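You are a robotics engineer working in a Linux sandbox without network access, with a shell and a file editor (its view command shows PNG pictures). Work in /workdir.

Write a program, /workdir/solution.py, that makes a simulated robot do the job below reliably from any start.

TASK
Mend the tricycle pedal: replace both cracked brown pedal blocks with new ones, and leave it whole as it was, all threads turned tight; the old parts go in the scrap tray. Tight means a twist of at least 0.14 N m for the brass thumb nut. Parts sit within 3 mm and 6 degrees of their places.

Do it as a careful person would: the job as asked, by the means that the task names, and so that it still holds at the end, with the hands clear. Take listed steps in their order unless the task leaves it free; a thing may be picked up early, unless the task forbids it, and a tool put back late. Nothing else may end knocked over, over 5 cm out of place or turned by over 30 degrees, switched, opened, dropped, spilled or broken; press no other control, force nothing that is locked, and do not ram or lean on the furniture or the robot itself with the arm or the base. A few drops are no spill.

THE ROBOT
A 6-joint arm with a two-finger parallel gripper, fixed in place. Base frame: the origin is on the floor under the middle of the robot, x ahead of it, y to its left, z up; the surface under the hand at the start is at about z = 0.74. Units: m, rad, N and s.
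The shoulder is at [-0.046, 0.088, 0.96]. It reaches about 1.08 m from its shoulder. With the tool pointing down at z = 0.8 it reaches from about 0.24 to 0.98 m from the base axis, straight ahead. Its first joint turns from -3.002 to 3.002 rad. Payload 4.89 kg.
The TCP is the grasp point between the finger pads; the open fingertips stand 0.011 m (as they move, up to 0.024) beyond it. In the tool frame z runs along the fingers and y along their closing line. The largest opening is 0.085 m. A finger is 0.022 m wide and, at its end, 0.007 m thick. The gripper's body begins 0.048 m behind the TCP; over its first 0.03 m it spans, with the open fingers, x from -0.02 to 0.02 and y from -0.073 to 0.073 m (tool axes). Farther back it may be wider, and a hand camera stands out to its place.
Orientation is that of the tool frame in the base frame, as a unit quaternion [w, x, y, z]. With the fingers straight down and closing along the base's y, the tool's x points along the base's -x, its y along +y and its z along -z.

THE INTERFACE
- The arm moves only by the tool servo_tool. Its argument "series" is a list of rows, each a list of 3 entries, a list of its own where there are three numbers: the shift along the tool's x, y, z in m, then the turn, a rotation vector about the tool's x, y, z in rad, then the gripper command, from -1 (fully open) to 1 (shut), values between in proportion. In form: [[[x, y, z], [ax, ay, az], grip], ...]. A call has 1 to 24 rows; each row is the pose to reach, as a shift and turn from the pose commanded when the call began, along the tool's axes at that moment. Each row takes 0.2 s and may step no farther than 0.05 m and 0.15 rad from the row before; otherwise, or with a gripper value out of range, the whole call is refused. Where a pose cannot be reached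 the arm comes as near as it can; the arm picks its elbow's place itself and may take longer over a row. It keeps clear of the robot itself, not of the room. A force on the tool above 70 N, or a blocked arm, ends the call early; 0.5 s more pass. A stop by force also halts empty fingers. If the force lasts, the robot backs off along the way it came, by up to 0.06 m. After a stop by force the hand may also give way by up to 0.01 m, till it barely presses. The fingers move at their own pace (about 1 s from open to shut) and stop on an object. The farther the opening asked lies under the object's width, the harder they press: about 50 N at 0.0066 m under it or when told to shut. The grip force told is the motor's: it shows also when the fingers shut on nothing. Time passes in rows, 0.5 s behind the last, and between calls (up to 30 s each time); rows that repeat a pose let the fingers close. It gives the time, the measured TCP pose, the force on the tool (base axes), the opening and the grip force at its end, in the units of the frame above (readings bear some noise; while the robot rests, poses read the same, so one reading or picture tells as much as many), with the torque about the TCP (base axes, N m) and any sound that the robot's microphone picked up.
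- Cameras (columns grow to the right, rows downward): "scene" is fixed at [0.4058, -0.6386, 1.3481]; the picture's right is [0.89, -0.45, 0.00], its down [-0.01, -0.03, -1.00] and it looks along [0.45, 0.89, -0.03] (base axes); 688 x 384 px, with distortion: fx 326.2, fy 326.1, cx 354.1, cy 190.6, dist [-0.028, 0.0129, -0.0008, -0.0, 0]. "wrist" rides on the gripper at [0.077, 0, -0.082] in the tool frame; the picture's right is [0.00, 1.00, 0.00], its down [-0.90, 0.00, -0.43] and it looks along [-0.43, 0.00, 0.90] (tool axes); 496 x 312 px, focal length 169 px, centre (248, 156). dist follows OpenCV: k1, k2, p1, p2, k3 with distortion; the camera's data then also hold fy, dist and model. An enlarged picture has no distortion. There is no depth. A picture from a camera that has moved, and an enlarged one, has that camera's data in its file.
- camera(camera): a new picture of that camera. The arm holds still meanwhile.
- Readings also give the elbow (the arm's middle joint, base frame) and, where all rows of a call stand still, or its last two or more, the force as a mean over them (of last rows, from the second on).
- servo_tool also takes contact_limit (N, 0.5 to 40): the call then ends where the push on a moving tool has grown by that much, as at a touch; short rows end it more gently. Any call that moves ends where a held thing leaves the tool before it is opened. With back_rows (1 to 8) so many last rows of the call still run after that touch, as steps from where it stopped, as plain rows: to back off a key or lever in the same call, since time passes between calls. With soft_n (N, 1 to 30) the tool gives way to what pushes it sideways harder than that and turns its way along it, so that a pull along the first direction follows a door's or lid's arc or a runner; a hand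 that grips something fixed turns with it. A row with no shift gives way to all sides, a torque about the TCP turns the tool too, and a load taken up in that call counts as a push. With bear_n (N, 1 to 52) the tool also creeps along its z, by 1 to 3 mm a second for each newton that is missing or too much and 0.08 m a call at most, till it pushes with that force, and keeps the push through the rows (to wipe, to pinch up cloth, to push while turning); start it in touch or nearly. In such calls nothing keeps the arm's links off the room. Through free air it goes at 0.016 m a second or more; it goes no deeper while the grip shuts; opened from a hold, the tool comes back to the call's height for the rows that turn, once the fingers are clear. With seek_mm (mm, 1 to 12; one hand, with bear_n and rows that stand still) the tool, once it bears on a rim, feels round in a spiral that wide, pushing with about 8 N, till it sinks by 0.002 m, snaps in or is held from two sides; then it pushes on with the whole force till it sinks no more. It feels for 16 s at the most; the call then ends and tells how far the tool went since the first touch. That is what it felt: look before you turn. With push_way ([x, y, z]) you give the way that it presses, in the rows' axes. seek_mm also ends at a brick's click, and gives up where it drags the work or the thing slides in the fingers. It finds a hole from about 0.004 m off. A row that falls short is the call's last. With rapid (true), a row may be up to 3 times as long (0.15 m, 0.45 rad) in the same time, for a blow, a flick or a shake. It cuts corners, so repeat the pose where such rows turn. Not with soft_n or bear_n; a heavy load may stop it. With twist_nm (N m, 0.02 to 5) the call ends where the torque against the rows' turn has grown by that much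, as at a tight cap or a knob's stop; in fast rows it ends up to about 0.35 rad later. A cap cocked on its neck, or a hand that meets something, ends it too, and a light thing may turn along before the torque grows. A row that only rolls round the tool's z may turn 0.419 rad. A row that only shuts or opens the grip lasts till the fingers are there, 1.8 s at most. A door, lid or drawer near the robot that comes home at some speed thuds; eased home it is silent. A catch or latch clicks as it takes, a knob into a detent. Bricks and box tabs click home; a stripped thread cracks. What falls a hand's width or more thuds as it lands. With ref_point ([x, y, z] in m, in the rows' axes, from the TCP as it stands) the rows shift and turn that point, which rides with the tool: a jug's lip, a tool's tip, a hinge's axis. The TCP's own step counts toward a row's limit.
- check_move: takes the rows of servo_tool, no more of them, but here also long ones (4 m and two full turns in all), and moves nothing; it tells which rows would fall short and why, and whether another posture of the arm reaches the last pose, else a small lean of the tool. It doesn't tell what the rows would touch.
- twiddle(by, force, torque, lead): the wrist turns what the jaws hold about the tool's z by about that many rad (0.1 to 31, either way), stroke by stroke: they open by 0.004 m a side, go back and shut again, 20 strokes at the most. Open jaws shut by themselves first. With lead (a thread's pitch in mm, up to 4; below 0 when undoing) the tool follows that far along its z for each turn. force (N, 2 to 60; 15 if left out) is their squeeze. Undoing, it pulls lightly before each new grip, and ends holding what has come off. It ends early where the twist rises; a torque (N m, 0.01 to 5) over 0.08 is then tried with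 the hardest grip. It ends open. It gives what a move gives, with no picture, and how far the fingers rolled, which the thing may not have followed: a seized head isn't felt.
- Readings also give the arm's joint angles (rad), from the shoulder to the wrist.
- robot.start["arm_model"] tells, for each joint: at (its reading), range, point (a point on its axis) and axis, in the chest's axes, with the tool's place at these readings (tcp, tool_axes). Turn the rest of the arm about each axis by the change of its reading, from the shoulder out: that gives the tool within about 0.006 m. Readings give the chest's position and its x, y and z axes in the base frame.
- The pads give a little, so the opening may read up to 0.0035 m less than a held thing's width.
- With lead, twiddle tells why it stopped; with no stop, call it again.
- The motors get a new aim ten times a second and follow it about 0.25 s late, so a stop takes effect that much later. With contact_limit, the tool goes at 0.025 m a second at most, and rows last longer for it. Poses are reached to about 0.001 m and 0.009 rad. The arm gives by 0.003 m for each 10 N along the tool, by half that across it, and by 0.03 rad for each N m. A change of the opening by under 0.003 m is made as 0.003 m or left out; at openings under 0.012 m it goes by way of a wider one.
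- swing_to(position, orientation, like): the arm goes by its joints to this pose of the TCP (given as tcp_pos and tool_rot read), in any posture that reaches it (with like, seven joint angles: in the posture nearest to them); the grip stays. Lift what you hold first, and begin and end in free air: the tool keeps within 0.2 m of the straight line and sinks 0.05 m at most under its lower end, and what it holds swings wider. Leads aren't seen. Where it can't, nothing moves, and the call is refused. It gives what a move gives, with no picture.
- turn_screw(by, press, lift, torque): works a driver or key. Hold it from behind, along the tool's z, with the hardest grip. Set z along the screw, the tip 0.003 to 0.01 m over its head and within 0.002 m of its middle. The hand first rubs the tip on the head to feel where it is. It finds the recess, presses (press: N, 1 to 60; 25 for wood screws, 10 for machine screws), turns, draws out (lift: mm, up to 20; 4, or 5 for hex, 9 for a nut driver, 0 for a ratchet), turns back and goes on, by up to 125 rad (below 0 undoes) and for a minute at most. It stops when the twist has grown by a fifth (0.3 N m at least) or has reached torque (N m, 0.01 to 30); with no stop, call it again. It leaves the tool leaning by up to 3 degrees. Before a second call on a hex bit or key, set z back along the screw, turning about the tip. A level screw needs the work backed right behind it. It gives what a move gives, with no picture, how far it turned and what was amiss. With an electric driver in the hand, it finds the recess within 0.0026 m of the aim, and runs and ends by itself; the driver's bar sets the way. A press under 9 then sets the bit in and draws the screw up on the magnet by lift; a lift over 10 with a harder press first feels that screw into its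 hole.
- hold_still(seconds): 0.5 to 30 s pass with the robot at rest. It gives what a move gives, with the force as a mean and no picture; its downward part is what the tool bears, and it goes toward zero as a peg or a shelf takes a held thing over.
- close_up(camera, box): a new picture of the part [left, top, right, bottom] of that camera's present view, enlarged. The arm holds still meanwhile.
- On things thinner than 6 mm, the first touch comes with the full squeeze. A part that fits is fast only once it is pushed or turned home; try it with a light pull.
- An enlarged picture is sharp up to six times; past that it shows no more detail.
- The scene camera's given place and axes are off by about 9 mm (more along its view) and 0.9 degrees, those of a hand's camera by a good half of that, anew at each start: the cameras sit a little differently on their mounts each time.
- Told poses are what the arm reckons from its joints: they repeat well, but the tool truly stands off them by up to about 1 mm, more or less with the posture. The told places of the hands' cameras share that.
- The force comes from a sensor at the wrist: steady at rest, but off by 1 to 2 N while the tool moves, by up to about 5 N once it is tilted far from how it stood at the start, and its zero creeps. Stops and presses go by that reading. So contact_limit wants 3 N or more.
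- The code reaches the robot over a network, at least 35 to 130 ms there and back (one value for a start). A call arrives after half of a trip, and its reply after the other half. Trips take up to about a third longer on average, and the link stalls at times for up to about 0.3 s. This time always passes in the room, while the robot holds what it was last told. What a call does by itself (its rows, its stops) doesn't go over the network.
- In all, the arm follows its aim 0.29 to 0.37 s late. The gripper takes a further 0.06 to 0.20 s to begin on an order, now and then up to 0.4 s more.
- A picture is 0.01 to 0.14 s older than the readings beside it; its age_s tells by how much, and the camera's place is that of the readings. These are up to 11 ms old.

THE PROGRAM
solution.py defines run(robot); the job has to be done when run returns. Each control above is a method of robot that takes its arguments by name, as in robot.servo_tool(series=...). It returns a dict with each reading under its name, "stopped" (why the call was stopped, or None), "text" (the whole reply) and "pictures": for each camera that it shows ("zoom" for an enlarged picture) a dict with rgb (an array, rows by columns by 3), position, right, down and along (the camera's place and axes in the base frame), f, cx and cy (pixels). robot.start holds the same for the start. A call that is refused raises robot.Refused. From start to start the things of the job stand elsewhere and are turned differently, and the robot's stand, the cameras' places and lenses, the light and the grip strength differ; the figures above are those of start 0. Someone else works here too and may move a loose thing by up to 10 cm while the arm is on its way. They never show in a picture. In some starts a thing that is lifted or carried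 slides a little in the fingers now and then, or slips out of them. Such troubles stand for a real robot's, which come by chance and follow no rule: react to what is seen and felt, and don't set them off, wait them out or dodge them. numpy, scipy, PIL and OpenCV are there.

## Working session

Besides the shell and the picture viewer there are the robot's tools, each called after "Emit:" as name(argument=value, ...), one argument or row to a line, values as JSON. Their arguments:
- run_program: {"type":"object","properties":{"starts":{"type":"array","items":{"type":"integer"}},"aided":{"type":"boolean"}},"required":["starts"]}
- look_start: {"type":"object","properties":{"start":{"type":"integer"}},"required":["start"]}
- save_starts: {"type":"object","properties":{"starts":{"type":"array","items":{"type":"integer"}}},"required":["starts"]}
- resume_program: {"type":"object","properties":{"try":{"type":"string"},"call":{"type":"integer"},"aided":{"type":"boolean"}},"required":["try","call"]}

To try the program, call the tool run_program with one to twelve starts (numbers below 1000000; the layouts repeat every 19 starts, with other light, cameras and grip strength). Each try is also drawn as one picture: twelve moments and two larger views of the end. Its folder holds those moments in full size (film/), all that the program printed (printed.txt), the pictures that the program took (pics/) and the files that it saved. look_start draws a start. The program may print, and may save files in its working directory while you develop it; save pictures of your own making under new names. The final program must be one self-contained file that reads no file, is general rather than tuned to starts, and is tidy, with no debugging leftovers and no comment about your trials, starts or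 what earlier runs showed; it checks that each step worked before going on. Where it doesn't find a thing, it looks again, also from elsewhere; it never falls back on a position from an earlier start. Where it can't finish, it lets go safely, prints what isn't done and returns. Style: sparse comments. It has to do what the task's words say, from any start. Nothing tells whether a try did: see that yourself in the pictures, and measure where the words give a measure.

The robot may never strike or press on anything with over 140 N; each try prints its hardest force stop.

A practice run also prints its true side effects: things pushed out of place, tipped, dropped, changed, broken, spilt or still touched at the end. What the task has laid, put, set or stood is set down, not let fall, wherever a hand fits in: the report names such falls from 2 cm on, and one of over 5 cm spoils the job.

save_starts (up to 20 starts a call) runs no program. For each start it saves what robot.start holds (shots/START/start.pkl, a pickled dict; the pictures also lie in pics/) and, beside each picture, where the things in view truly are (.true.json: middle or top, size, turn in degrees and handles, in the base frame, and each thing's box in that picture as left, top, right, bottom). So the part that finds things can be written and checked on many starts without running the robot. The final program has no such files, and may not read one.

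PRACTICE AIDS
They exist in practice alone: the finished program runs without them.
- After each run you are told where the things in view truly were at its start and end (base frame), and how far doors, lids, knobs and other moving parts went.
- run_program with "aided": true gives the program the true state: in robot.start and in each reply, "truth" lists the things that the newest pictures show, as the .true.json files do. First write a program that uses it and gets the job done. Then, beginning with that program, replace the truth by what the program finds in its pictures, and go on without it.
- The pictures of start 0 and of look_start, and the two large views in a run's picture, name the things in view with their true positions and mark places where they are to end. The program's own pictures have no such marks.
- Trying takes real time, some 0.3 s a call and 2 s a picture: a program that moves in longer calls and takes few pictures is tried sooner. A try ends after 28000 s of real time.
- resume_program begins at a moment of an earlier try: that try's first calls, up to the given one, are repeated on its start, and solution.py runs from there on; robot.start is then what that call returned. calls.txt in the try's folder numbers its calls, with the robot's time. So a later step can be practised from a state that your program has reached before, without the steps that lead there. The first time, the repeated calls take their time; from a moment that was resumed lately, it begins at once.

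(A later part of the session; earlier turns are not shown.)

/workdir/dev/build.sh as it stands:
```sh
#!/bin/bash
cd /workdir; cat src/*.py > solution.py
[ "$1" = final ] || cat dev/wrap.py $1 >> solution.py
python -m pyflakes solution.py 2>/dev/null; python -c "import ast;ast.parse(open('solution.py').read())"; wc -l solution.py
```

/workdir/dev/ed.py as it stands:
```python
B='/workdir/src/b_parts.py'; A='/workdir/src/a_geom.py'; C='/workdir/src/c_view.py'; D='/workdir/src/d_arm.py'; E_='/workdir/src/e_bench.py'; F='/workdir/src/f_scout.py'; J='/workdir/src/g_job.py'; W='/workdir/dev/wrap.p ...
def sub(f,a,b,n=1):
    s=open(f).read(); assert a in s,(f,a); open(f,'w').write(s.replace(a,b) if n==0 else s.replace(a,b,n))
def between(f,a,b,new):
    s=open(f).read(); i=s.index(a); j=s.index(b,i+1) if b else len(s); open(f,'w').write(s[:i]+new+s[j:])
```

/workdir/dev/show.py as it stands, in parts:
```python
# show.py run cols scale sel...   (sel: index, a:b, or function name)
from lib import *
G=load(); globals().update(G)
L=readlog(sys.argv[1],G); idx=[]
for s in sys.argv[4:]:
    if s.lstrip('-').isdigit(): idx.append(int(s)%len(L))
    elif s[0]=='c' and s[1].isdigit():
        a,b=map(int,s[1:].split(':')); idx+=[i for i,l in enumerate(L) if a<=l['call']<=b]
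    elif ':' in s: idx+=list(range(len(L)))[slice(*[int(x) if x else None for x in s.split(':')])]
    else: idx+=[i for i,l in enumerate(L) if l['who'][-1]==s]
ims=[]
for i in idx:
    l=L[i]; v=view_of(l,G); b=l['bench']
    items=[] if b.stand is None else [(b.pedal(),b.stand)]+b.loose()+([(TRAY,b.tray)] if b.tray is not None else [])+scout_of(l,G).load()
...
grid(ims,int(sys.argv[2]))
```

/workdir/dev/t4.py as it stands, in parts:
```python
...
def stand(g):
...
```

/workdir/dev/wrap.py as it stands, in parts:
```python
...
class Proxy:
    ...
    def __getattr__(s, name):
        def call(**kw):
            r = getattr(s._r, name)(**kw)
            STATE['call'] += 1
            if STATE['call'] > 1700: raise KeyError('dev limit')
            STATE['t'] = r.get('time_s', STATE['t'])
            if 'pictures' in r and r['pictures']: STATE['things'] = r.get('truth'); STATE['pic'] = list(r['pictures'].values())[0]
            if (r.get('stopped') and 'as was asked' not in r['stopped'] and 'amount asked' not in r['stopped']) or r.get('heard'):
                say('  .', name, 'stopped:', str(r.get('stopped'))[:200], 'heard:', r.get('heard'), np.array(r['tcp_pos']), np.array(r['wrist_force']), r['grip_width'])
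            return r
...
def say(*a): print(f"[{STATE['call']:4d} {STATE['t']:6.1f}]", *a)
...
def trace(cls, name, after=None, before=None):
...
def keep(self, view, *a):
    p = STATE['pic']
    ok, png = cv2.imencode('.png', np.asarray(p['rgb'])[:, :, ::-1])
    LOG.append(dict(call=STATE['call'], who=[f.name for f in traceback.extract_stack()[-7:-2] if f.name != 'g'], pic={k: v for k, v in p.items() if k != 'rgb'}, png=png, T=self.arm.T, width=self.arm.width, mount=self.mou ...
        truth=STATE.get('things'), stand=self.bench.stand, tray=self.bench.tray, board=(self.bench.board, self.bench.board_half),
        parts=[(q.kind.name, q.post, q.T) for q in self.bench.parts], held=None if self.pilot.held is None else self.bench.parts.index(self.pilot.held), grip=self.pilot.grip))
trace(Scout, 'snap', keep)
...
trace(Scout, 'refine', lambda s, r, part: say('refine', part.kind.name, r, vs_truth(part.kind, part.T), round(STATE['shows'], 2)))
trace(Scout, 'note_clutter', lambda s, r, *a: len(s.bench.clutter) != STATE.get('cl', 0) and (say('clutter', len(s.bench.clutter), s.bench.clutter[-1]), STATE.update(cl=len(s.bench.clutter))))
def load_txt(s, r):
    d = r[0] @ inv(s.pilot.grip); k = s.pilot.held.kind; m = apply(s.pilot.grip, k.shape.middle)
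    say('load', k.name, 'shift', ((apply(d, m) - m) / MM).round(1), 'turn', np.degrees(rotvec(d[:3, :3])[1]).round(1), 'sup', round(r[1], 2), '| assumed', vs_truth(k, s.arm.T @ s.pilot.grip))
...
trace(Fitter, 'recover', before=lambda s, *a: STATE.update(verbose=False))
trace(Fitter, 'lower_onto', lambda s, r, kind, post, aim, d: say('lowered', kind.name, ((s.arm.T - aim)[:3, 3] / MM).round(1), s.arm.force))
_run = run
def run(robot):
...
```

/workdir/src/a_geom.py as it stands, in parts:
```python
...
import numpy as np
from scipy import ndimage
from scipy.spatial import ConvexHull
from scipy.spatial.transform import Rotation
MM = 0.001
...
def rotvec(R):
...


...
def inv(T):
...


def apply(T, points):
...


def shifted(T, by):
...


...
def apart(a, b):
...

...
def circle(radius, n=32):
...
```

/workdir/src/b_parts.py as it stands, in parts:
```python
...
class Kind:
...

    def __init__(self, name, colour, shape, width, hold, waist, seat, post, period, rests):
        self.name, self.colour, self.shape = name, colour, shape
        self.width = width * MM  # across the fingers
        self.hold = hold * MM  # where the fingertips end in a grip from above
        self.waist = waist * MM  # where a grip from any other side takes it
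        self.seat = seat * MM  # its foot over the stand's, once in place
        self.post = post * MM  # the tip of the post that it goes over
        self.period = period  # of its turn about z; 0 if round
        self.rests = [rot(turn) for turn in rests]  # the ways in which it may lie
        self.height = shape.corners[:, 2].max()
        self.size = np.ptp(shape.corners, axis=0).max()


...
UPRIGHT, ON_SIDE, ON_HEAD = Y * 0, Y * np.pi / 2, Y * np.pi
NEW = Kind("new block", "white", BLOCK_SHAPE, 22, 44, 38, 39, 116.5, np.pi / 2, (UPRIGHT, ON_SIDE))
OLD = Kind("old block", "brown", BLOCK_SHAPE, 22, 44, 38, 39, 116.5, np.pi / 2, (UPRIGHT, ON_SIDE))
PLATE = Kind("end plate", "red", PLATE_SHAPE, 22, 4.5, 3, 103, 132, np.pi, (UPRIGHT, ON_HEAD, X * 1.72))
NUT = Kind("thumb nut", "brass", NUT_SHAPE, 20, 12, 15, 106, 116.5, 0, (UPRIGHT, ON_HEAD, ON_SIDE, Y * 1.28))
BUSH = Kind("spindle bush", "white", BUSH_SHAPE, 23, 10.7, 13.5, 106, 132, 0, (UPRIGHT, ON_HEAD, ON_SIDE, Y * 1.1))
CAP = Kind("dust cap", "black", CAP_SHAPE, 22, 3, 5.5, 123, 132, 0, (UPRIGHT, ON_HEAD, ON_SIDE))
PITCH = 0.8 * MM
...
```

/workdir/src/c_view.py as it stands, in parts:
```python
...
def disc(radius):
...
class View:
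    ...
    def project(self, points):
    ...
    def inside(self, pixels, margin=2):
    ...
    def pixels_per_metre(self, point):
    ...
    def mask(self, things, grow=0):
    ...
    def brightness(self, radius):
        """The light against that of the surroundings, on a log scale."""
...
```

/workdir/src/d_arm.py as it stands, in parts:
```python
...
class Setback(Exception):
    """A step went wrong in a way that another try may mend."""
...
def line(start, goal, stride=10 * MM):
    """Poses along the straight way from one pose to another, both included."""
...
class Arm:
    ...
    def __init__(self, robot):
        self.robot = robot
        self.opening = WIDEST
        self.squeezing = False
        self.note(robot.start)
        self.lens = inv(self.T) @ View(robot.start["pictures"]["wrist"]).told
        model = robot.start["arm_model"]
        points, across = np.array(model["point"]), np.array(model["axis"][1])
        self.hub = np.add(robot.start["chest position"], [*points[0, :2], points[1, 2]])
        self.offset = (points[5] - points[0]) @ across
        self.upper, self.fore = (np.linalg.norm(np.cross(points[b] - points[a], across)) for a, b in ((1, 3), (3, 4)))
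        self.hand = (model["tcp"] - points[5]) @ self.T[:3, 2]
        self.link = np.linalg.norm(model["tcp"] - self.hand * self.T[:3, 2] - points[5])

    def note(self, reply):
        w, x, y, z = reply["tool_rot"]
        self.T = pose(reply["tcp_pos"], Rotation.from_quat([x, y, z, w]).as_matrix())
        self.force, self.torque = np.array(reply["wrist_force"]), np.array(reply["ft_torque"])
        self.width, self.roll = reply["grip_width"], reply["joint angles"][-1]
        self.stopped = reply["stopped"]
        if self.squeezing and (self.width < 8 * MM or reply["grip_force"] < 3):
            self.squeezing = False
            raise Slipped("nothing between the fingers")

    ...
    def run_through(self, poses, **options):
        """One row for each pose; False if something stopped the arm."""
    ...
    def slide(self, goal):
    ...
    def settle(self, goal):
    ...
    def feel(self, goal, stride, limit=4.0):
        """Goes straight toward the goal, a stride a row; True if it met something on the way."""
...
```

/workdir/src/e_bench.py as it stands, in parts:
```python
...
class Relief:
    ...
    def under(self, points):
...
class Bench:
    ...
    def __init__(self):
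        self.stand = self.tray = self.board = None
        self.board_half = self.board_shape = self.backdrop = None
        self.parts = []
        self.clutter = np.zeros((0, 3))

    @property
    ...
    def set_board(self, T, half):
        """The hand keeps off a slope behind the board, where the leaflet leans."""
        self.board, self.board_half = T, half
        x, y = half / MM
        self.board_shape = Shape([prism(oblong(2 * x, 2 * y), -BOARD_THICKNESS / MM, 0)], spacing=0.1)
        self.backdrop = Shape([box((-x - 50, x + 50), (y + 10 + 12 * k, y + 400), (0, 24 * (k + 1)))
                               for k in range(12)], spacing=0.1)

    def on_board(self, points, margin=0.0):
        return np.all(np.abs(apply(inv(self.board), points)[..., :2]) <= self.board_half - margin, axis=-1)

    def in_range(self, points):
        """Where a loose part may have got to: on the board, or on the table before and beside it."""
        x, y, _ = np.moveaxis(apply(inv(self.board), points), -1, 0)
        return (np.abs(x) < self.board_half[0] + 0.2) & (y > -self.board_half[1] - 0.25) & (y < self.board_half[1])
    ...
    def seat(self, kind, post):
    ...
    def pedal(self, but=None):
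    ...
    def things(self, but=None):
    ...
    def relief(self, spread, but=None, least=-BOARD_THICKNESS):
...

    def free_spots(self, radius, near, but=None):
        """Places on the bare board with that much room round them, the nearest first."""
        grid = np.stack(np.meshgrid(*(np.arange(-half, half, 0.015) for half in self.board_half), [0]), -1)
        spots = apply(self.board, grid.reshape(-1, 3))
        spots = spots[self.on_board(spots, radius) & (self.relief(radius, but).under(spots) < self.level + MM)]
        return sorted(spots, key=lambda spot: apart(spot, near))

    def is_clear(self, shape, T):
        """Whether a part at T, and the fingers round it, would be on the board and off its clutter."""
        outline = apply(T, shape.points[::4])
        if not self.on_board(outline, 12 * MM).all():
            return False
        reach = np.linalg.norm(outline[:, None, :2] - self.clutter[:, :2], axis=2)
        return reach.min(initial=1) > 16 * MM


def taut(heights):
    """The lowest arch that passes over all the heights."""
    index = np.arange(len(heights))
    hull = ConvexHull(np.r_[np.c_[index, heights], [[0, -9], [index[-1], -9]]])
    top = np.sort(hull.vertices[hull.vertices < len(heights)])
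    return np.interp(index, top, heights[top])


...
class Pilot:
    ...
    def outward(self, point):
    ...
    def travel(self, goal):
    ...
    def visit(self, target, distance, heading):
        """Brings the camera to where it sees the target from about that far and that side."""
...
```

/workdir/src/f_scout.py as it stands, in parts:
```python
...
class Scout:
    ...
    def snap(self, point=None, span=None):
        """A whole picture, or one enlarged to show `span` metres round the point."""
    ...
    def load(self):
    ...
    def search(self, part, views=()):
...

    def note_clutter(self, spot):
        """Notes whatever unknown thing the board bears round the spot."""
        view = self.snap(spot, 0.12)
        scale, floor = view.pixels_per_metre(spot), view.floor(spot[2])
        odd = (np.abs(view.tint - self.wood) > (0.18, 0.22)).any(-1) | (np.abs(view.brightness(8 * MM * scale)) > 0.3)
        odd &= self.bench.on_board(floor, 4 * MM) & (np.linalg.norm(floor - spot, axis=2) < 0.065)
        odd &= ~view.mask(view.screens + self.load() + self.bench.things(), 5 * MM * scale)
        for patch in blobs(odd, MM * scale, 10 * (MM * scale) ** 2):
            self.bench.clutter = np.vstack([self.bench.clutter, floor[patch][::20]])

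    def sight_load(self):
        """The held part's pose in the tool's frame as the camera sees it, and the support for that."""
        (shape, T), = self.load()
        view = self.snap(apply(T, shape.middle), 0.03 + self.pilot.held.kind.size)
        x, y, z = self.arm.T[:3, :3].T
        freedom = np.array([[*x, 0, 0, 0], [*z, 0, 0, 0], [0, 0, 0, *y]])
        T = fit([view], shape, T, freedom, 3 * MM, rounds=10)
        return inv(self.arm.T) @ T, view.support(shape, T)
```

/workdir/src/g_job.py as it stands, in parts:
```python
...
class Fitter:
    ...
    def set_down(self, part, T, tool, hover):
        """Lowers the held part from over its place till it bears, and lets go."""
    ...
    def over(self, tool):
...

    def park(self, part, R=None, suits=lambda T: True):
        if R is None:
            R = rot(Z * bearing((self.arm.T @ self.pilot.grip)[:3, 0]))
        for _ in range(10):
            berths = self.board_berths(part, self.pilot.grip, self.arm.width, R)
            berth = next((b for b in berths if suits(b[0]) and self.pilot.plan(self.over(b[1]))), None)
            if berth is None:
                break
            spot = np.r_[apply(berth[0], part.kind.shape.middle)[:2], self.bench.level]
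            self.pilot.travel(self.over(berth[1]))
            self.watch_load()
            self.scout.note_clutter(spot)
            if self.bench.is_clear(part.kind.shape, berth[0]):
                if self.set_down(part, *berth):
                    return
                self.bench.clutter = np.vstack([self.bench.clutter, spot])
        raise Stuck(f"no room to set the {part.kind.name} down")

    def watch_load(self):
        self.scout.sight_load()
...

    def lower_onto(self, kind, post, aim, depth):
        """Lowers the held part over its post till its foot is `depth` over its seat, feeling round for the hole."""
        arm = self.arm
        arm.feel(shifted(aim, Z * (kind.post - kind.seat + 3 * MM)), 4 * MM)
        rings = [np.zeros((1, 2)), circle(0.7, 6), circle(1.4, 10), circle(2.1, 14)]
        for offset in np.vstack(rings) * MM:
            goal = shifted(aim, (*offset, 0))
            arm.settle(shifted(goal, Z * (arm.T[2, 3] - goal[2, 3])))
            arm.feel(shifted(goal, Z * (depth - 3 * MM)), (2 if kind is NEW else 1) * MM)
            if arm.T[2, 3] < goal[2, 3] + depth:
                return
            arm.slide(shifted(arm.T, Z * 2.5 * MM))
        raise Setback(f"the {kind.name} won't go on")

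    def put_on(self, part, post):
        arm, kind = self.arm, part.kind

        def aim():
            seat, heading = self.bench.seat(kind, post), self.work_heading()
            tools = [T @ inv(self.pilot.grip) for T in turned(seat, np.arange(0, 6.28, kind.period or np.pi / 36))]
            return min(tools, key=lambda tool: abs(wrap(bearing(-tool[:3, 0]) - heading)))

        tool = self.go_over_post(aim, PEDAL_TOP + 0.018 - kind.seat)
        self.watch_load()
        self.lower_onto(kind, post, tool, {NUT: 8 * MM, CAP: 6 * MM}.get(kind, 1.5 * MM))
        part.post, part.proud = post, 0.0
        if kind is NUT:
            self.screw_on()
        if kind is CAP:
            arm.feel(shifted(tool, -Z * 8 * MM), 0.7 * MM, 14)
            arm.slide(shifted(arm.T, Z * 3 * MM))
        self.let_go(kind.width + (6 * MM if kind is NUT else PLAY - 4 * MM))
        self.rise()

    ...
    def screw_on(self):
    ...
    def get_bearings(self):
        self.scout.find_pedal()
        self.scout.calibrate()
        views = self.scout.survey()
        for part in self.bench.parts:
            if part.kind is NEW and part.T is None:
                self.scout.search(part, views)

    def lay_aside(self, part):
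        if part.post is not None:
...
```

```bash
cd /workdir; awk '/== refit/{f=1} f' runs/022_start4/trace.txt | cut -c1-150 | head -75; grep -h "tighten" runs/022*/trace.txt | cut -c1-200
```

```text
[ 340  527.9] == refit new block
[ 343  533.4] refine new block True at [0.69   0.5815 0.7805] tilt 0.0 err [ 0.  -0.5 -0.5] true tilt 0 0.74
[ 355  546.8] load new block shift [-1.9 -0.   3.6] turn 3.4 sup 0.76 | assumed at [0.6139 0.3818 0.9374] tilt 0.3 err [-0.1 -0.2  0.4] true tilt 2
[ 356  549.7]    feel False [-0.1  0.5 -0.8] [0.6153 0.382  0.9349] [0.  0.  0.1] 0.0213
[ 361  558.0]    feel True [-0.2  0.1 43.4] [0.6153 0.382  0.8529] [ 0.7  1.9 -2.4] 0.0213
[ 366  562.9]    feel True [-0.4  0.3 44. ] [0.616  0.382  0.8529] [-1.9  2.1 -1.3] 0.0213
[ 371  567.7]    feel True [ 0.3  0.  46. ] [0.6156 0.3826 0.8529] [-2.4  1.6 -0.3] 0.0213
[ 376  573.3]    feel True [ 0.7 -0.4 37.5] [0.6149 0.3826 0.8529] [ 0.5 -0.5 -1.2] 0.0213
[ 381  578.1]    feel True [ 0.1  0.1 40.6] [0.6146 0.382  0.8529] [ 3.5 -0.4 -1.8] 0.0213
[ 386  583.0]    feel True [-0.4  1.  42. ] [0.6149 0.3814 0.8529] [ 2.9  2.2 -3.9] 0.0213
[ 391  587.8]    feel True [-0.5  0.  44.2] [0.6156 0.3814 0.8529] [-0.1 -0.2 -0.4] 0.0213
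[ 396  592.6]    feel True [-1.3 -0.1 46.6] [0.6167 0.382  0.8529] [-5.3 -1.5 -0.1] 0.0213
[ 401  597.5]    feel True [-0.2 -0.4 47.2] [0.6164 0.3828 0.8529] [-5.1 -4.3  0.7] 0.0213
[ 406  602.4]    feel True [-0.1 -0.1 47.8] [0.6157 0.3833 0.8529] [-1.8 -3.2  0.4] 0.0213
[ 411  607.3]    feel True [ 0.5 -0.3 48.7] [0.6149 0.3833 0.8529] [ 0.5 -4.5 -0.5] 0.0213
[ 416  612.1]    feel True [ 0.4  0.8 49.3] [0.6142 0.3828 0.8529] [ 2.8 -2.2 -1.5] 0.0213
[ 421  617.6]    feel True [-0.1  0.8 44.9] [0.6139 0.382  0.8529] [ 2.2  2.4 -2.5] 0.0213
[ 426  622.6]    feel True [-0.3 -0.  46.8] [0.6142 0.3811 0.8529] [-0.2  0.2  0.2] 0.0213
[ 431  627.5]    feel True [-0.7  0.5 48.5] [0.6149 0.3806 0.8529] [-2.8  1.7 -0.6] 0.0213
[ 436  632.2]    feel True [ 0.2  0.4 49.8] [0.6157 0.3806 0.8529] [-1.6  4.1 -0.3] 0.0213
[ 441  637.1]    feel True [ 0.7 -0.3 50.9] [0.6164 0.3811 0.8529] [-2.3  1.3 -0.4] 0.0213
[ 446  642.0]    feel True [-0.2 -0.8 52.2] [0.6174 0.382  0.8529] [-2.8 -2.  -0.1] 0.0213
[ 451  646.8]    feel True [ 0.   0.4 52.9] [0.6172 0.3829 0.8529] [-3.5 -3.9  0.6] 0.0213
[ 456  651.6]    feel True [ 0.3 -0.1 53.9] [0.6166 0.3836 0.8529] [-0.8 -3.   0.2] 0.0213
[ 461  656.5]    feel True [ 0.2  0.3 54.9] [0.6158 0.384  0.8529] [ 0.4 -3.7  0.3] 0.0213
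[ 466  661.4]    feel True [ 0.6  0.6 56.2] [0.6148 0.384  0.8529] [ 5.9 -0.4 -1.4] 0.0213
[ 471  666.2]    feel True [ 0.2  0.9 57.7] [0.614  0.3836 0.8529] [ 2.   2.2 -2.7] 0.0213
[ 476  671.1]    feel True [ 0.2 -1.  61.4] [0.6134 0.3829 0.8529] [ 0.3  2.7 -0.1] 0.0213
[ 481  676.0]    feel True [ 0.3  0.5 59.5] [0.6132 0.382  0.8529] [ 1.6  1.8 -1.8] 0.0213
[ 486  681.0]    feel True [ 0.   0.1 61.2] [0.6134 0.3811 0.8529] [0.3 1.1 0.1] 0.0213
[ 491  686.1]    feel True [ 0.2  0.9 61.9] [0.614  0.3803 0.8529] [ 0.1  4.5 -2.9] 0.0213
[ 496  691.0]    feel True [ 0.2  0.5 63.2] [0.6148 0.3799 0.8529] [-0.2  4.8 -2. ] 0.0213
[ 501  695.8]    feel True [-0.3 -0.3 64.5] [0.6158 0.3799 0.8529] [-1.3  3.8 -0.9] 0.0213
[ 506  700.5]    feel True [-0.2 -0.7 66.1] [0.6166 0.3803 0.8529] [-2.7  2.3  0.3] 0.0213
[ 511  705.7]    feel True [-0.2  0.4 63. ] [0.6172 0.3811 0.8529] [-2.5  0.3 -1.3] 0.0213
Trying again: the new block won't go on
[ 515  709.4] load new block shift [-3.6  0.   3.5] turn -1.4 sup 0.78 | assumed at [0.7402 0.3066 0.8512] tilt 0.3 err [-0.8 -1.4  0.2] true tilt 3
[ 516  709.4] clutter 31 [0.7053 0.2704 0.7485]
[ 523  720.9] == refit new block
[ 526  723.4] refine new block True at [0.7398 0.3095 0.7805] tilt 0.0 err [-0.2 -0.5 -0.5] true tilt 0 0.78
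[ 550  756.2] REMEASURED [0.6152 0.3524 0.7485] yaw -90.06 true [0.615, 0.352, 0.815] -90.0
[ 556  770.0] load new block shift [-2.5 -0.   3.1] turn 1.1 sup 0.83 | assumed at [0.6155 0.385  0.9377] tilt 0.3 err [ 0.5  0.  -0.3] true tilt 0
[ 557  772.9]    feel False [-0.6 -0.2  0.1] [0.6152 0.3842 0.9355] [-0.2 -0.1 -0.2] 0.0213
[ 561  779.0]    feel True [ 0.4 -0.1 60. ] [0.6152 0.3842 0.8535] [ 0.3 -0.7  0.8] 0.0213
[ 566  784.1]    feel True [ 0.2  0.5 60.4] [0.6159 0.3842 0.8535] [-0.7  0.2 -0.2] 0.0213
[ 571  789.3]    feel True [ 0.1 -0.5 58.9] [0.6156 0.3848 0.8535] [ 0.3 -0.6 -1. ] 0.0213
[ 576  794.4]    feel True [ 0.3 -0.4 58.9] [0.6149 0.3848 0.8535] [ 0.4 -0.7 -0.7] 0.0213
[ 582  804.2]    feel True [-0.  -0.4 17.7] [0.6145 0.3842 0.8535] [ 1.9 -0.7 -1.9] 0.0213
[ 587  810.9]    feel True [0.3 0.2 1.6] [0.6149 0.3836 0.8535] [0.4 0.2 0.9] 0.0213
[ 587  810.9] lowered new block [-0.  -0.4  0.1] [0.4 0.2 0.9]
[ 590  814.6] == refit new block
[ 593  817.5] refine new block True at [0.6392 0.4761 0.7805] tilt 0.0 err [-0.8 -0.9 -0.5] true tilt 0 0.71
[ 602  828.4] load new block shift [-5.9  0.   5.4] turn -1.3 sup 0.74 | assumed at [0.6156 0.3206 0.9385] tilt 0.1 err [-0.4 -0.4 -0.5] true tilt 0
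[ 603  831.3]    feel False [-0.3 -0.1 -0.6] [0.6151 0.3204 0.9359] [ 0.1 -0.1 -0.2] 0.0213
[ 608  839.2]    feel True [ 0.6 -0.6 48.8] [0.6151 0.3204 0.8539] [-0.1 -0.6 -0.6] 0.0213
[ 613  844.0]    feel True [-0.1  0.1 49.9] [0.6158 0.3204 0.8539] [-1.3 -2.9 -2.6] 0.0213
[ 618  848.9]    feel True [ 0.3 -0.1 52.4] [0.6154 0.321  0.8539] [-1.8 -2.9 -0.3] 0.0213
[ 623  853.6]    feel True [ 0.3 -0.2 52.7] [0.6147 0.321  0.8539] [ 1.3 -4.5 -2.3] 0.0213
[ 628  860.1]    feel True [-0.1  0.3 36.2] [0.6144 0.3204 0.8539] [ 1.2 -0.3 -1. ] 0.0213
[ 634  869.2]    feel False [ 0.3 -0.1  1.6] [0.6147 0.3198 0.8539] [-0.4  3.5  5.5] 0.0213
[ 634  869.2] lowered new block [-0.1 -0.7  0.1] [-0.4  3.5  5.5]
[ 637  873.3] == refit end plate
[ 641  881.5] refine end plate True at [0.5752 0.486  0.755 ] tilt 0.0 err [ 0.2 -0.   0. ] true tilt 0 0.83
[ 655  901.9] load end plate shift [-0.  -0.   0.1] turn -0.7 sup 0.68 | assumed at [0.615  0.3522 0.9111] tilt 0.1 err [-0.   0.2 -0.9] true tilt 0
[ 656  904.0]    feel False [-0.2 -0.1  0.6] [0.6153 0.3532 0.912 ] [-0.3 -0.2 -0.5] 0.0207
[ 662  916.3]    feel True [-0.2 -0.5  1.4] [0.6153 0.3532 0.8785] [-0.1  0.   1.6] 0.0207
[ 662  916.3] lowered end plate [-0.2 -0.5 -0.1] [-0.1  0.   1.6]
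[ 665  919.7] == refit thumb nut
[ 668  922.5] refine thumb nut True at [0.6965 0.2755 0.7585] tilt 0.0 err [ 0.5 -0.5 -0.5] true tilt 0 0.69
[ 680  936.0] load thumb nut shift [ 0.2  0.  -0.6] turn 0.6 sup 0.73 | assumed at [0.6161 0.3845 0.9166] tilt 0.4 err [ 0.1 -0.5 -0.4] true tilt 0
[ 681  938.9]    feel False [ 0.4 -0.5 -0.4] [0.615  0.3837 0.9032] [ 0.1  0.  -0.2] 0.0196
[ 685  944.4]    feel True [-0.1 -0.4  0.1] [0.615  0.3837 0.8947] [-1.3 -0.4 -0.1] 0.0196
[ 685  944.4] lowered thumb nut [-0.1 -0.4  5.1] [-1.3 -0.4 -0.1]
[ 760 1070.5] tighten True [(0.19, True, -0.72, -0.18), (0.22, True, -0.86, -0.2)] 0.8899
[ 763 1074.5] == refit thumb nut
[ 760 1070.5] tighten True [(0.19, True, -0.72, -0.18), (0.22, True, -0.86, -0.2)] 0.8899
[ 866 1246.1] tighten True [(0.19, True, -0.78, -0.1), (0.22, True, -0.87, -0.19)] 0.8907
[ 578  882.7] tighten True [(0.19, True, -0.7, -0.07), (0.22, True, -0.89, -0.2)] 0.8909
[ 676 1033.9] tighten True [(0.19, True, -0.74, -0.13), (0.22, True, -0.94, -0.16)] 0.892
```

```bash
cd /workdir; grep -h -A12 "== lay_aside end plate" runs/022_start6/trace.txt | head -4| cut -c1-200; grep -h -A12 "== refit end plate" runs/022_start6/trace.txt runs/022_start3/trace.txt| cut -c1-200; cd dev; python show.py 022_start6 3 1 -9:
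```

```text
[ 294  468.2] == lay_aside end plate
[ 307  487.1] load end plate shift [-0.3  0.   1.5] turn -1.3 sup 0.6 | assumed at [0.6927 0.3395 0.826 ] tilt 0.0 err [-0.3  0.5  0. ] true tilt 0
[ 315  497.8] == discard old block
[ 330  520.2] load old block shift [-2.7 -0.   3.4] turn 1.5 sup 0.62 | assumed at [0.6893 0.075  0.8551] tilt 0.6 err [0.3 0.  0.1] true tilt 0
[ 693  960.4] == refit end plate
[ 696  963.4] refine end plate True at [0.6925 0.3402 0.7557] tilt 0.0 err [-0.5  1.2 -5.3] true tilt 7 0.64
Trying again: the fingers sit badly on the part
[ 710  982.2] == refit end plate
[ 720  997.4] identify end plate [0.693 0.339 0.756] True at [0.6928 0.3408 0.7515] tilt 172.7 err [-0.2  0.8 -9.5] true tilt 7 0.79
[ 720  997.4] == restage end plate
Stopped: the end plate lies where the hand can't get at it. Not done: fit the end plate; fit the thumb nut; fit the thumb nut; fit the spindle bush; fit the dust cap.
[ 721  999.6] cpu 21 pictures 73
--
[1098 1416.0] == refit end plate
[1101 1418.8] refine end plate True at [0.3213 0.8045 0.7562] tilt 0.0 err [ 0.3  1.5 -4.8] true tilt 7 0.6
Trying again: the fingers sit badly on the part
[1115 1437.3] == refit end plate
[1126 1453.4] identify end plate [0.322 0.804 0.756] True at [0.3219 0.8044 0.7521] tilt 172.8 err [-0.1  0.4 -8.9] true tilt 7 0.76
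[1126 1453.4] == restage end plate
Stopped: the end plate lies where the hand can't get at it. Not done: fit the end plate; fit the thumb nut; fit the thumb nut; fit the spindle bush; fit the dust cap.
[1127 1455.5] cpu 20 pictures 83
```

View /workdir/dev/m.png

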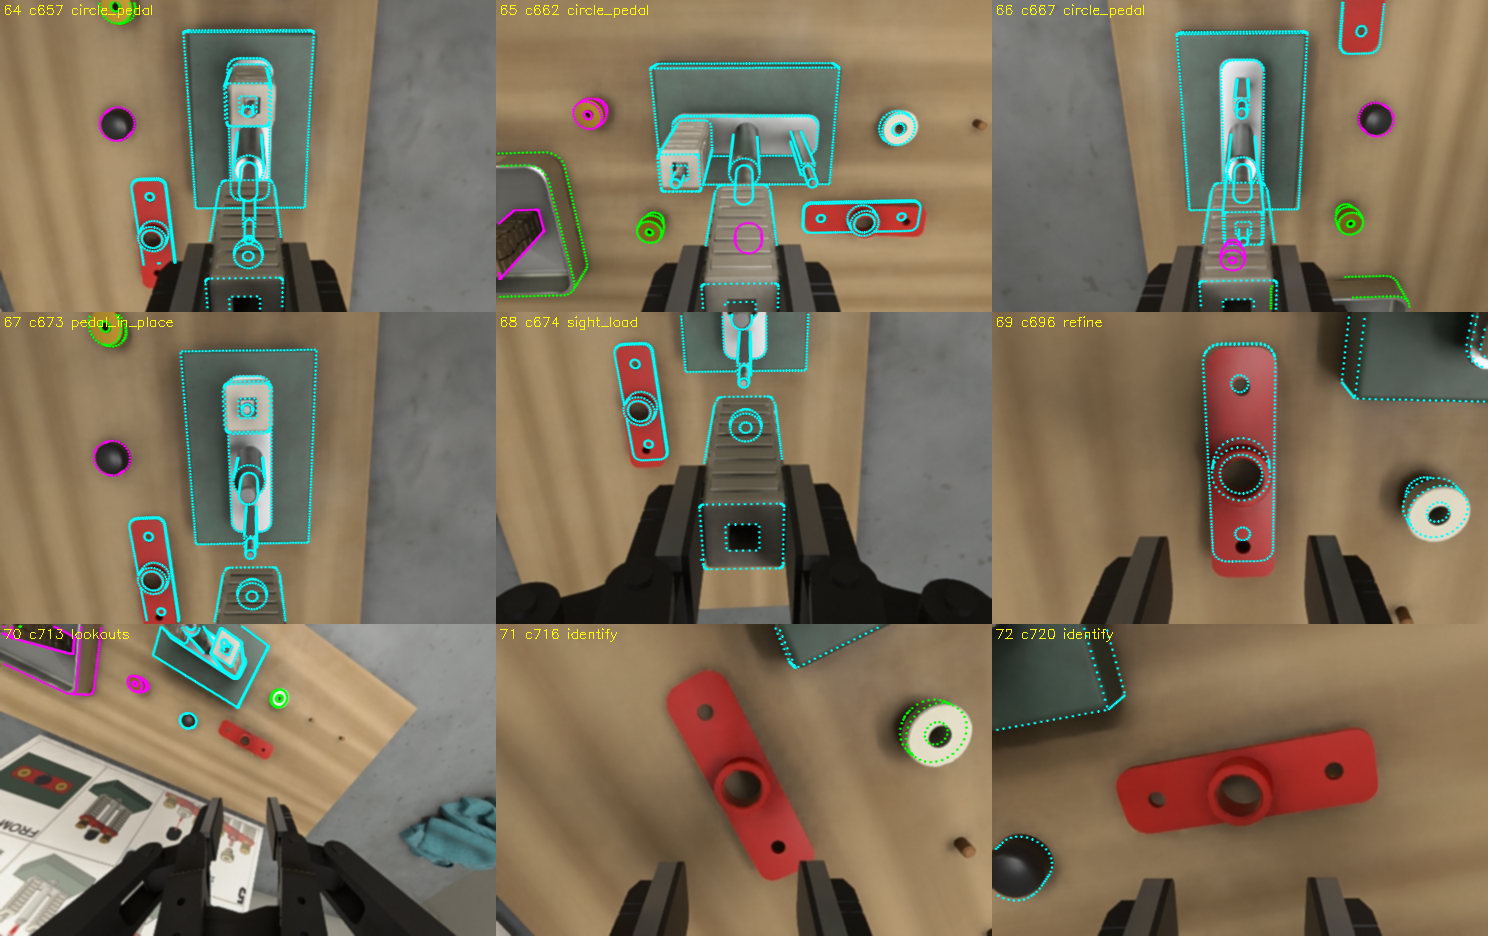

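```bash
cd /workdir; cat > dev/p3.py <<'EOF'
from ed import *
sub(A,'import ConvexHull','import ConvexHull, cKDTree')
sub(A,'from scipy import ndimage\n','')
sub(E_,'''        self.clutter = np.zeros((0, 3))
''','''        self.cells = self.seen = self.cluttered = None  # points all over the board
''')
sub(E_,'''                               for k in range(12)], spacing=0.1)
''','''                               for k in range(12)], spacing=0.1)
        self.cells = self.board_grid(4 * MM)
        self.seen, self.cluttered = np.zeros((2, len(self.cells)), bool)

    def board_grid(self, pitch):
        grid = np.stack(np.meshgrid(*(np.arange(-half, half, pitch) for half in self.board_half), [0]), -1)
        return apply(self.board, grid.reshape(-1, 3))
''')
between(E_,'    def free_spots(self','def taut','''    def free_spots(self, radius, near, but=None):
        """Places on the bare board with that much room round them, the nearest first."""
        spots = self.board_grid(0.015)
        spots = spots[self.on_board(spots, radius) & (self.relief(radius, but).under(spots) < self.level + MM)]
        return sorted(spots[self.room(spots) > 0.025], key=lambda spot: apart(spot, near))

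    def room(self, points):
        """How far round each point the board has been seen bare."""
        return cKDTree(self.cells[~self.seen | self.cluttered, :2]).query(points[:, :2], distance_upper_bound=0.05)[0]

    def is_clear(self, shape, T):
        """Whether a part at T, and the fingers round it, would be on the bare board."""
        outline = apply(T, shape.points[::4])
        return self.on_board(outline, 12 * MM).all() and self.room(outline).min() > 14 * MM


''')
between(F,'    def note_clutter(self','    def sight_load','''    def note_clutter(self, spot, span):
        """Notes where round the spot the board is bare, and where it bears some unknown thing."""
        bench, view = self.bench, self.snap(spot, span)
        scale = view.pixels_per_metre(spot)
        odd = (np.abs(view.tint - self.wood) > (0.18, 0.22)).any(-1) | (np.abs(view.brightness(8 * MM * scale)) > 0.3)
        covered = view.mask(view.screens + self.load() + bench.things(), 6 * MM * scale)
        odd = cv2.morphologyEx((odd & ~covered).astype(np.uint8), cv2.MORPH_OPEN, disc(max(1, MM * scale)))
        odd = cv2.dilate(odd, disc(3 * MM * scale)) > 0
        pixels = view.project(bench.cells)
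        cells = np.flatnonzero(view.inside(pixels, 6) & (np.linalg.norm(bench.cells - spot, axis=1) < 0.7 * span))
        column, row = pixels[cells].round().astype(int).T
        bench.seen[cells] |= ~covered[row, column]
        bench.cluttered[cells] |= odd[row, column]

    def look_over(self, spots):
        for spot in spots:
            self.pilot.visit(spot, 0.25, self.pilot.outward(spot))
            self.note_clutter(spot, 0.22)

''')
sub(J,'''            if berth is None:
                break
            spot = np.r_[apply(berth[0], part.kind.shape.middle)[:2], self.bench.level]
            self.pilot.travel(self.over(berth[1]))
            self.watch_load()
            self.scout.note_clutter(spot)
            if self.bench.is_clear(part.kind.shape, berth[0]):
                if self.set_down(part, *berth):
                    return
                self.bench.clutter = np.vstack([self.bench.clutter, spot])
''','''            if berth is None:
                bench.cluttered[:] = bench.seen[:] = False
                self.scout.look_over(self.surroundings())
                continue
            spot = np.r_[apply(berth[0], part.kind.shape.middle)[:2], bench.level]
            self.pilot.travel(self.over(berth[1]))
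            self.watch_load()
            self.scout.note_clutter(spot, 0.12)
            if bench.is_clear(part.kind.shape, berth[0]):
                if self.set_down(part, *berth):
                    return
                bench.cluttered |= np.linalg.norm(bench.cells - spot, axis=1) < part.kind.size / 2
''')
sub(J,'''    def park(self, part, R=None, suits=lambda T: True):
''','''    def surroundings(self):
        """Spots on the board round the pedal."""
        bench = self.bench
        x, y, _ = apply(inv(bench.board), bench.stand[:3, 3])
        return apply(bench.board, [(x - 0.13, y + 0.03, 0), (x, y + 0.12, 0), (x + 0.13, y + 0.03, 0)])

    def park(self, part, R=None, suits=lambda T: True):
        bench = self.bench
''')
sub(J,'''                self.scout.search(part, views)
''','''                self.scout.search(part, views)
        self.scout.look_over(self.surroundings())
''')
sub(B,'''def __init__(self, name, colour, shape, width, hold, waist, seat, post, period, rests):''','''def __init__(self, name, colour, shape, width, hold, waist, seat, post, caught, period, rests):''')
sub(B,'''        self.period = period''','''        self.caught = caught * MM  # it is surely on that post once its foot is this low
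        self.period = period''')
sub(B,'22, 44, 38, 39, 116.5, np.pi','22, 36, 38, 39, 116.5, 93, np.pi',0)
sub(B,'103, 132, np.pi','103, 132, 111, np.pi')
sub(B,'15, 106, 116.5, 0,','15, 106, 116.5, 114, 0,')
sub(B,'13.5, 106, 132, 0,','13.5, 106, 132, 111, 0,')
sub(B,'5.5, 123, 132, 0,','5.5, 123, 132, 129, 0,')
between(J,'    def lower_onto(self','    def put_on','''    def lower_onto(self, kind, aim):
        """Lowers the held part over its post, feeling round for the hole; gives the aim that found it."""
        arm = self.arm
        arm.feel(shifted(aim, Z * (kind.post - kind.seat + 3 * MM)), 4 * MM)
        for offset in np.vstack([np.zeros((1, 2)), circle(0.8, 6), circle(1.5, 10), circle(2.2, 14)]) * MM:
            goal = shifted(aim, (*offset, 0))
            caught = shifted(goal, Z * (kind.caught - kind.seat))
            arm.settle(shifted(goal, Z * (arm.T[2, 3] - goal[2, 3])))
            arm.feel(shifted(caught, -Z * 2 * MM), (2 if kind.height > 0.03 else 1.5) * MM)
            if arm.T[2, 3] < caught[2, 3]:
                return goal
            arm.slide(shifted(arm.T, Z * 2.5 * MM))
        raise Setback(f"the {kind.name} won't go on")

    def slide_home(self, kind, goal):
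        """Takes the part on down its post, giving way sideways, till it bears on its seat."""
        arm = self.arm
        for limit, stride in ((8, 4 * MM), (8, MM), (12, MM), (16, MM)):
            left = arm.T[2, 3] - goal[2, 3] + (3 * MM if stride < 2 * MM else -4 * MM)
            if left > stride:
                rows = line(arm.T, shifted(arm.T, -Z * left), stride)[1:]
                arm.run_through(rows, contact_limit=limit, soft_n=2)
            if stride < 2 * MM and arm.T[2, 3] < goal[2, 3] + 2.5 * MM:
                return
        raise Setback(f"the {kind.name} won't go home")

''')
sub(J,'''        self.lower_onto(kind, post, tool, {NUT: 8 * MM, CAP: 6 * MM}.get(kind, 1.5 * MM))
        part.post, part.proud = post, 0.0
        if kind is NUT:
            self.screw_on()
        if kind is CAP:
            arm.feel(shifted(tool, -Z * 8 * MM), 0.7 * MM, 14)
            arm.slide(shifted(arm.T, Z * 3 * MM))
''','''        tool = self.lower_onto(kind, tool)
        if kind is CAP:
            self.press_home(tool)
        elif kind is not NUT:
            self.slide_home(kind, tool)
        part.post, part.proud = post, 0.0
        if kind is NUT:
            self.screw_on()
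''')
sub(J,'''    def put_on(self''','''    def press_home(self, goal):
        self.arm.feel(shifted(goal, -Z * 8 * MM), 0.7 * MM, 14)
        self.arm.slide(shifted(self.arm.T, Z * 3 * MM))

    def put_on(self''')
between(W,"trace(Scout, 'note_clutter'","def load_txt","trace(Scout, 'look_over', lambda s, r, *a: say('looked over', s.bench.seen.mean().round(2), s.bench.cluttered.mean().round(3)))\n")
between(W,"trace(Fitter, 'lower_onto', lambda s, r, kind, post","_run = run","""trace(Fitter, 'lower_onto', lambda s, r, kind, aim: say('lowered', kind.name, ((r - aim)[:3, 3] / MM).round(1), ((s.arm.T - r)[:3, 3] / MM).round(1), s.arm.force))
trace(Fitter, 'slide_home', lambda s, r, kind, aim: say('home', kind.name, ((s.arm.T - aim)[:3, 3] / MM).round(1), np.degrees(rotvec(s.arm.T[:3, :3] @ aim[:3, :3].T)).round(1), s.arm.force))
trace(Fitter, 'press_home', lambda s, r, aim: say('pressed', ((s.arm.T - aim)[:3, 3] / MM).round(1), s.arm.force))
""")
sub(W,"held=None if","cells=(self.bench.seen, self.bench.cluttered) if self.bench.seen is None else (self.bench.seen.copy(), self.bench.cluttered.copy()), held=None if")
EOF
cd dev; python p3.py && ./build.sh; grep -n "ndimage" ../src/*.py; grep -h -A14 "== refit dust" ../runs/022_start[47]/trace.txt | cut -c1-170;  grep -h -A7 "== refit spindle" ../runs/022_start[47]/trace.txt | cut -c1-170
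```

```text
1752 solution.py
[ 956 1351.4] == refit dust cap
[ 959 1354.8] refine dust cap True at [0.7112 0.3497 0.7566] tilt 0.0 err [ 0.2 -0.3 -0.4] true tilt 0 0.93
[ 979 1384.8] REMEASURED [0.6152 0.3525 0.7485] yaw -90.09 true [0.615, 0.352, 0.815] -90.0
[ 985 1399.2] load dust cap shift [ 1.7 -0.  -2.3] turn -12.3 sup 0.79 | assumed at [0.6147 0.3524 0.914 ] tilt 0.2 err [-0.3 -0.6  0. ] true tilt 0
[ 986 1401.3]    feel False [-0.4 -0.4  0.1] [0.6152 0.3529 0.9098] [ 0.1 -0.3  0.2] 0.0221
[ 990 1406.3]    feel True [-0.2 -0.   4. ] [0.6152 0.3529 0.9008] [ 0.2 -1.   0.6] 0.0221
[ 995 1411.9]    feel True [-0.7 -0.1  3.8] [0.6159 0.3529 0.9008] [-0.6 -0.6  0.6] 0.0221
[1000 1417.3]    feel True [-0.9 -0.6  3.8] [0.6156 0.3535 0.9008] [ 0.4 -1.3  0.5] 0.0221
[1005 1422.7]    feel True [-0.6 -0.3  4.3] [0.6149 0.3535 0.9008] [ 0.9 -1.   0.6] 0.0221
[1010 1428.4]    feel False [ 0.2 -0.2  0. ] [0.6145 0.3529 0.9008] [-0.3 -0.2  0.2] 0.0221
[1010 1428.4] lowered dust cap [-0.5 -0.2  3. ] [-0.3 -0.2  0.2]
[1011 1431.8]   . servo_tool stopped: stopped in row 14: the force on the tool changed by as much as was asked; the commanded pose now lies on the row's line, as far alon
The pedal is mended.
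[1016 1437.5] cpu 17 pictures 78
--
[ 719 1101.9] == refit dust cap
[ 722 1105.2] refine dust cap True at [0.358  0.7146 0.7576] tilt 0.0 err [-0.  -0.4  0.6] true tilt 0 0.93
[ 735 1120.3] load dust cap shift [-0.5 -0.   0. ] turn -0.3 sup 0.86 | assumed at [0.2922 0.6474 0.9139] tilt 0.2 err [ 0.2 -0.6  0.9] true tilt 0
[ 736 1122.5]    feel False [-0.   0.6 -0.4] [0.2926 0.6486 0.9114] [ 0.   0.3 -0.2] 0.0221
[ 740 1127.6]    feel False [-0.1  0.1  0. ] [0.2926 0.6486 0.9024] [ 0.1  0.3 -0.2] 0.0221
[ 740 1127.6] lowered dust cap [-0.1  0.1  3. ] [ 0.1  0.3 -0.2]
[ 741 1131.5]   . servo_tool stopped: None heard: snap [0.2923 0.6483 0.8982] [-1.3 -2.2 12.5] 0.0221
The pedal is mended.
[ 746 1136.9] cpu 16 pictures 73
[ 869 1249.4] == refit spindle bush
[ 872 1252.3] refine spindle bush True at [0.6057 0.2456 0.757 ] tilt 0.0 err [-0.3 -0.4  0. ] true tilt 0 0.46
[ 887 1269.7] load spindle bush shift [ 2.6 -0.  -4.2] turn -4.7 sup 0.72 | assumed at [0.6149 0.3517 0.9149] tilt 0.2 err [-0.1 -0.3 -1.1] true tilt 0
[ 888 1271.8]    feel False [-0.1  0.2 -0.2] [0.615  0.3525 0.9186] [-0.3  0.1  0.4] 0.0241
[ 892 1276.8]    feel True [-0.2 -0.3 25.5] [0.615  0.3525 0.8881] [-0.1 -0.3 -0.1] 0.0241
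[ 897 1282.2]    feel True [ 0.1  0.  26.5] [0.6157 0.3525 0.8881] [-0.8 -0.4  0.4] 0.0241
[ 902 1287.8]    feel True [-0.3 -0.8 26. ] [0.6153 0.3531 0.8881] [-0.3 -0.2  0.6] 0.0241
[ 907 1293.1]    feel True [ 0.1  0.8 27.3] [0.6146 0.3531 0.8881] [0.3 0.  0.8] 0.0241
--
[ 679 1037.1] == refit spindle bush
[ 682 1040.4] refine spindle bush True at [0.3583 0.5663 0.758 ] tilt 0.0 err [0.3 0.3 1. ] true tilt 0 0.61
[ 704 1072.2] REMEASURED [0.293  0.6481 0.7495] yaw 134.94 true [0.293, 0.648, 0.815] -45.0
[ 710 1086.4] load spindle bush shift [ 0.9  0.  -1.6] turn -0.7 sup 0.71 | assumed at [0.2932 0.6476 0.9142] tilt 0.1 err [0.2 0.6 0.2] true tilt 0
[ 711 1088.5]    feel False [ 0.2 -0.2  0.2] [0.2931 0.6479 0.9199] [ 0.2  0.3 -0.5] 0.024
[ 716 1098.7]    feel False [0.1 0.2 1.5] [0.2931 0.6479 0.8894] [-0.2 -0.3  2.7] 0.024
[ 716 1098.7] lowered spindle bush [0.1 0.2 0. ] [-0.2 -0.3  2.7]
[ 719 1101.9] == refit dust cap
```

```bash
cd /workdir; cat > dev/p4.py <<'EOF'
from ed import *
between(J,'    def press_home(self','    def put_on','''    def press_home(self, goal):
        """Pushes the cap on till it snaps, or else with well over the force that this takes."""
        arm = self.arm
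        for force in (14, 22):
            arm.sounds = ""
            arm.feel(shifted(goal, -Z * 12 * MM), 0.7 * MM, force)
            home = arm.T[2, 3] < goal[2, 3] + 2.5 * MM
            arm.slide(shifted(arm.T, Z * 2 * MM))
            if "snap" in arm.sounds:
                return
        if not home:
            raise Setback("the dust cap won't go home")

''')
sub(D,'''        self.squeezing = False
        self.note(robot.start)''','''        self.squeezing = False
        self.sounds = ""
        self.note(robot.start)''')
sub(D,'''        self.stopped = reply["stopped"]
''','''        self.stopped = reply["stopped"]
        self.sounds += str(reply.get("heard") or "")
''')
sub(W,"str(r.get('stopped'))[:200]","str(r.get('stopped'))[:60]")
EOF
cd dev; python p4.py && ./build.sh
```

```text
1763 solution.py
```

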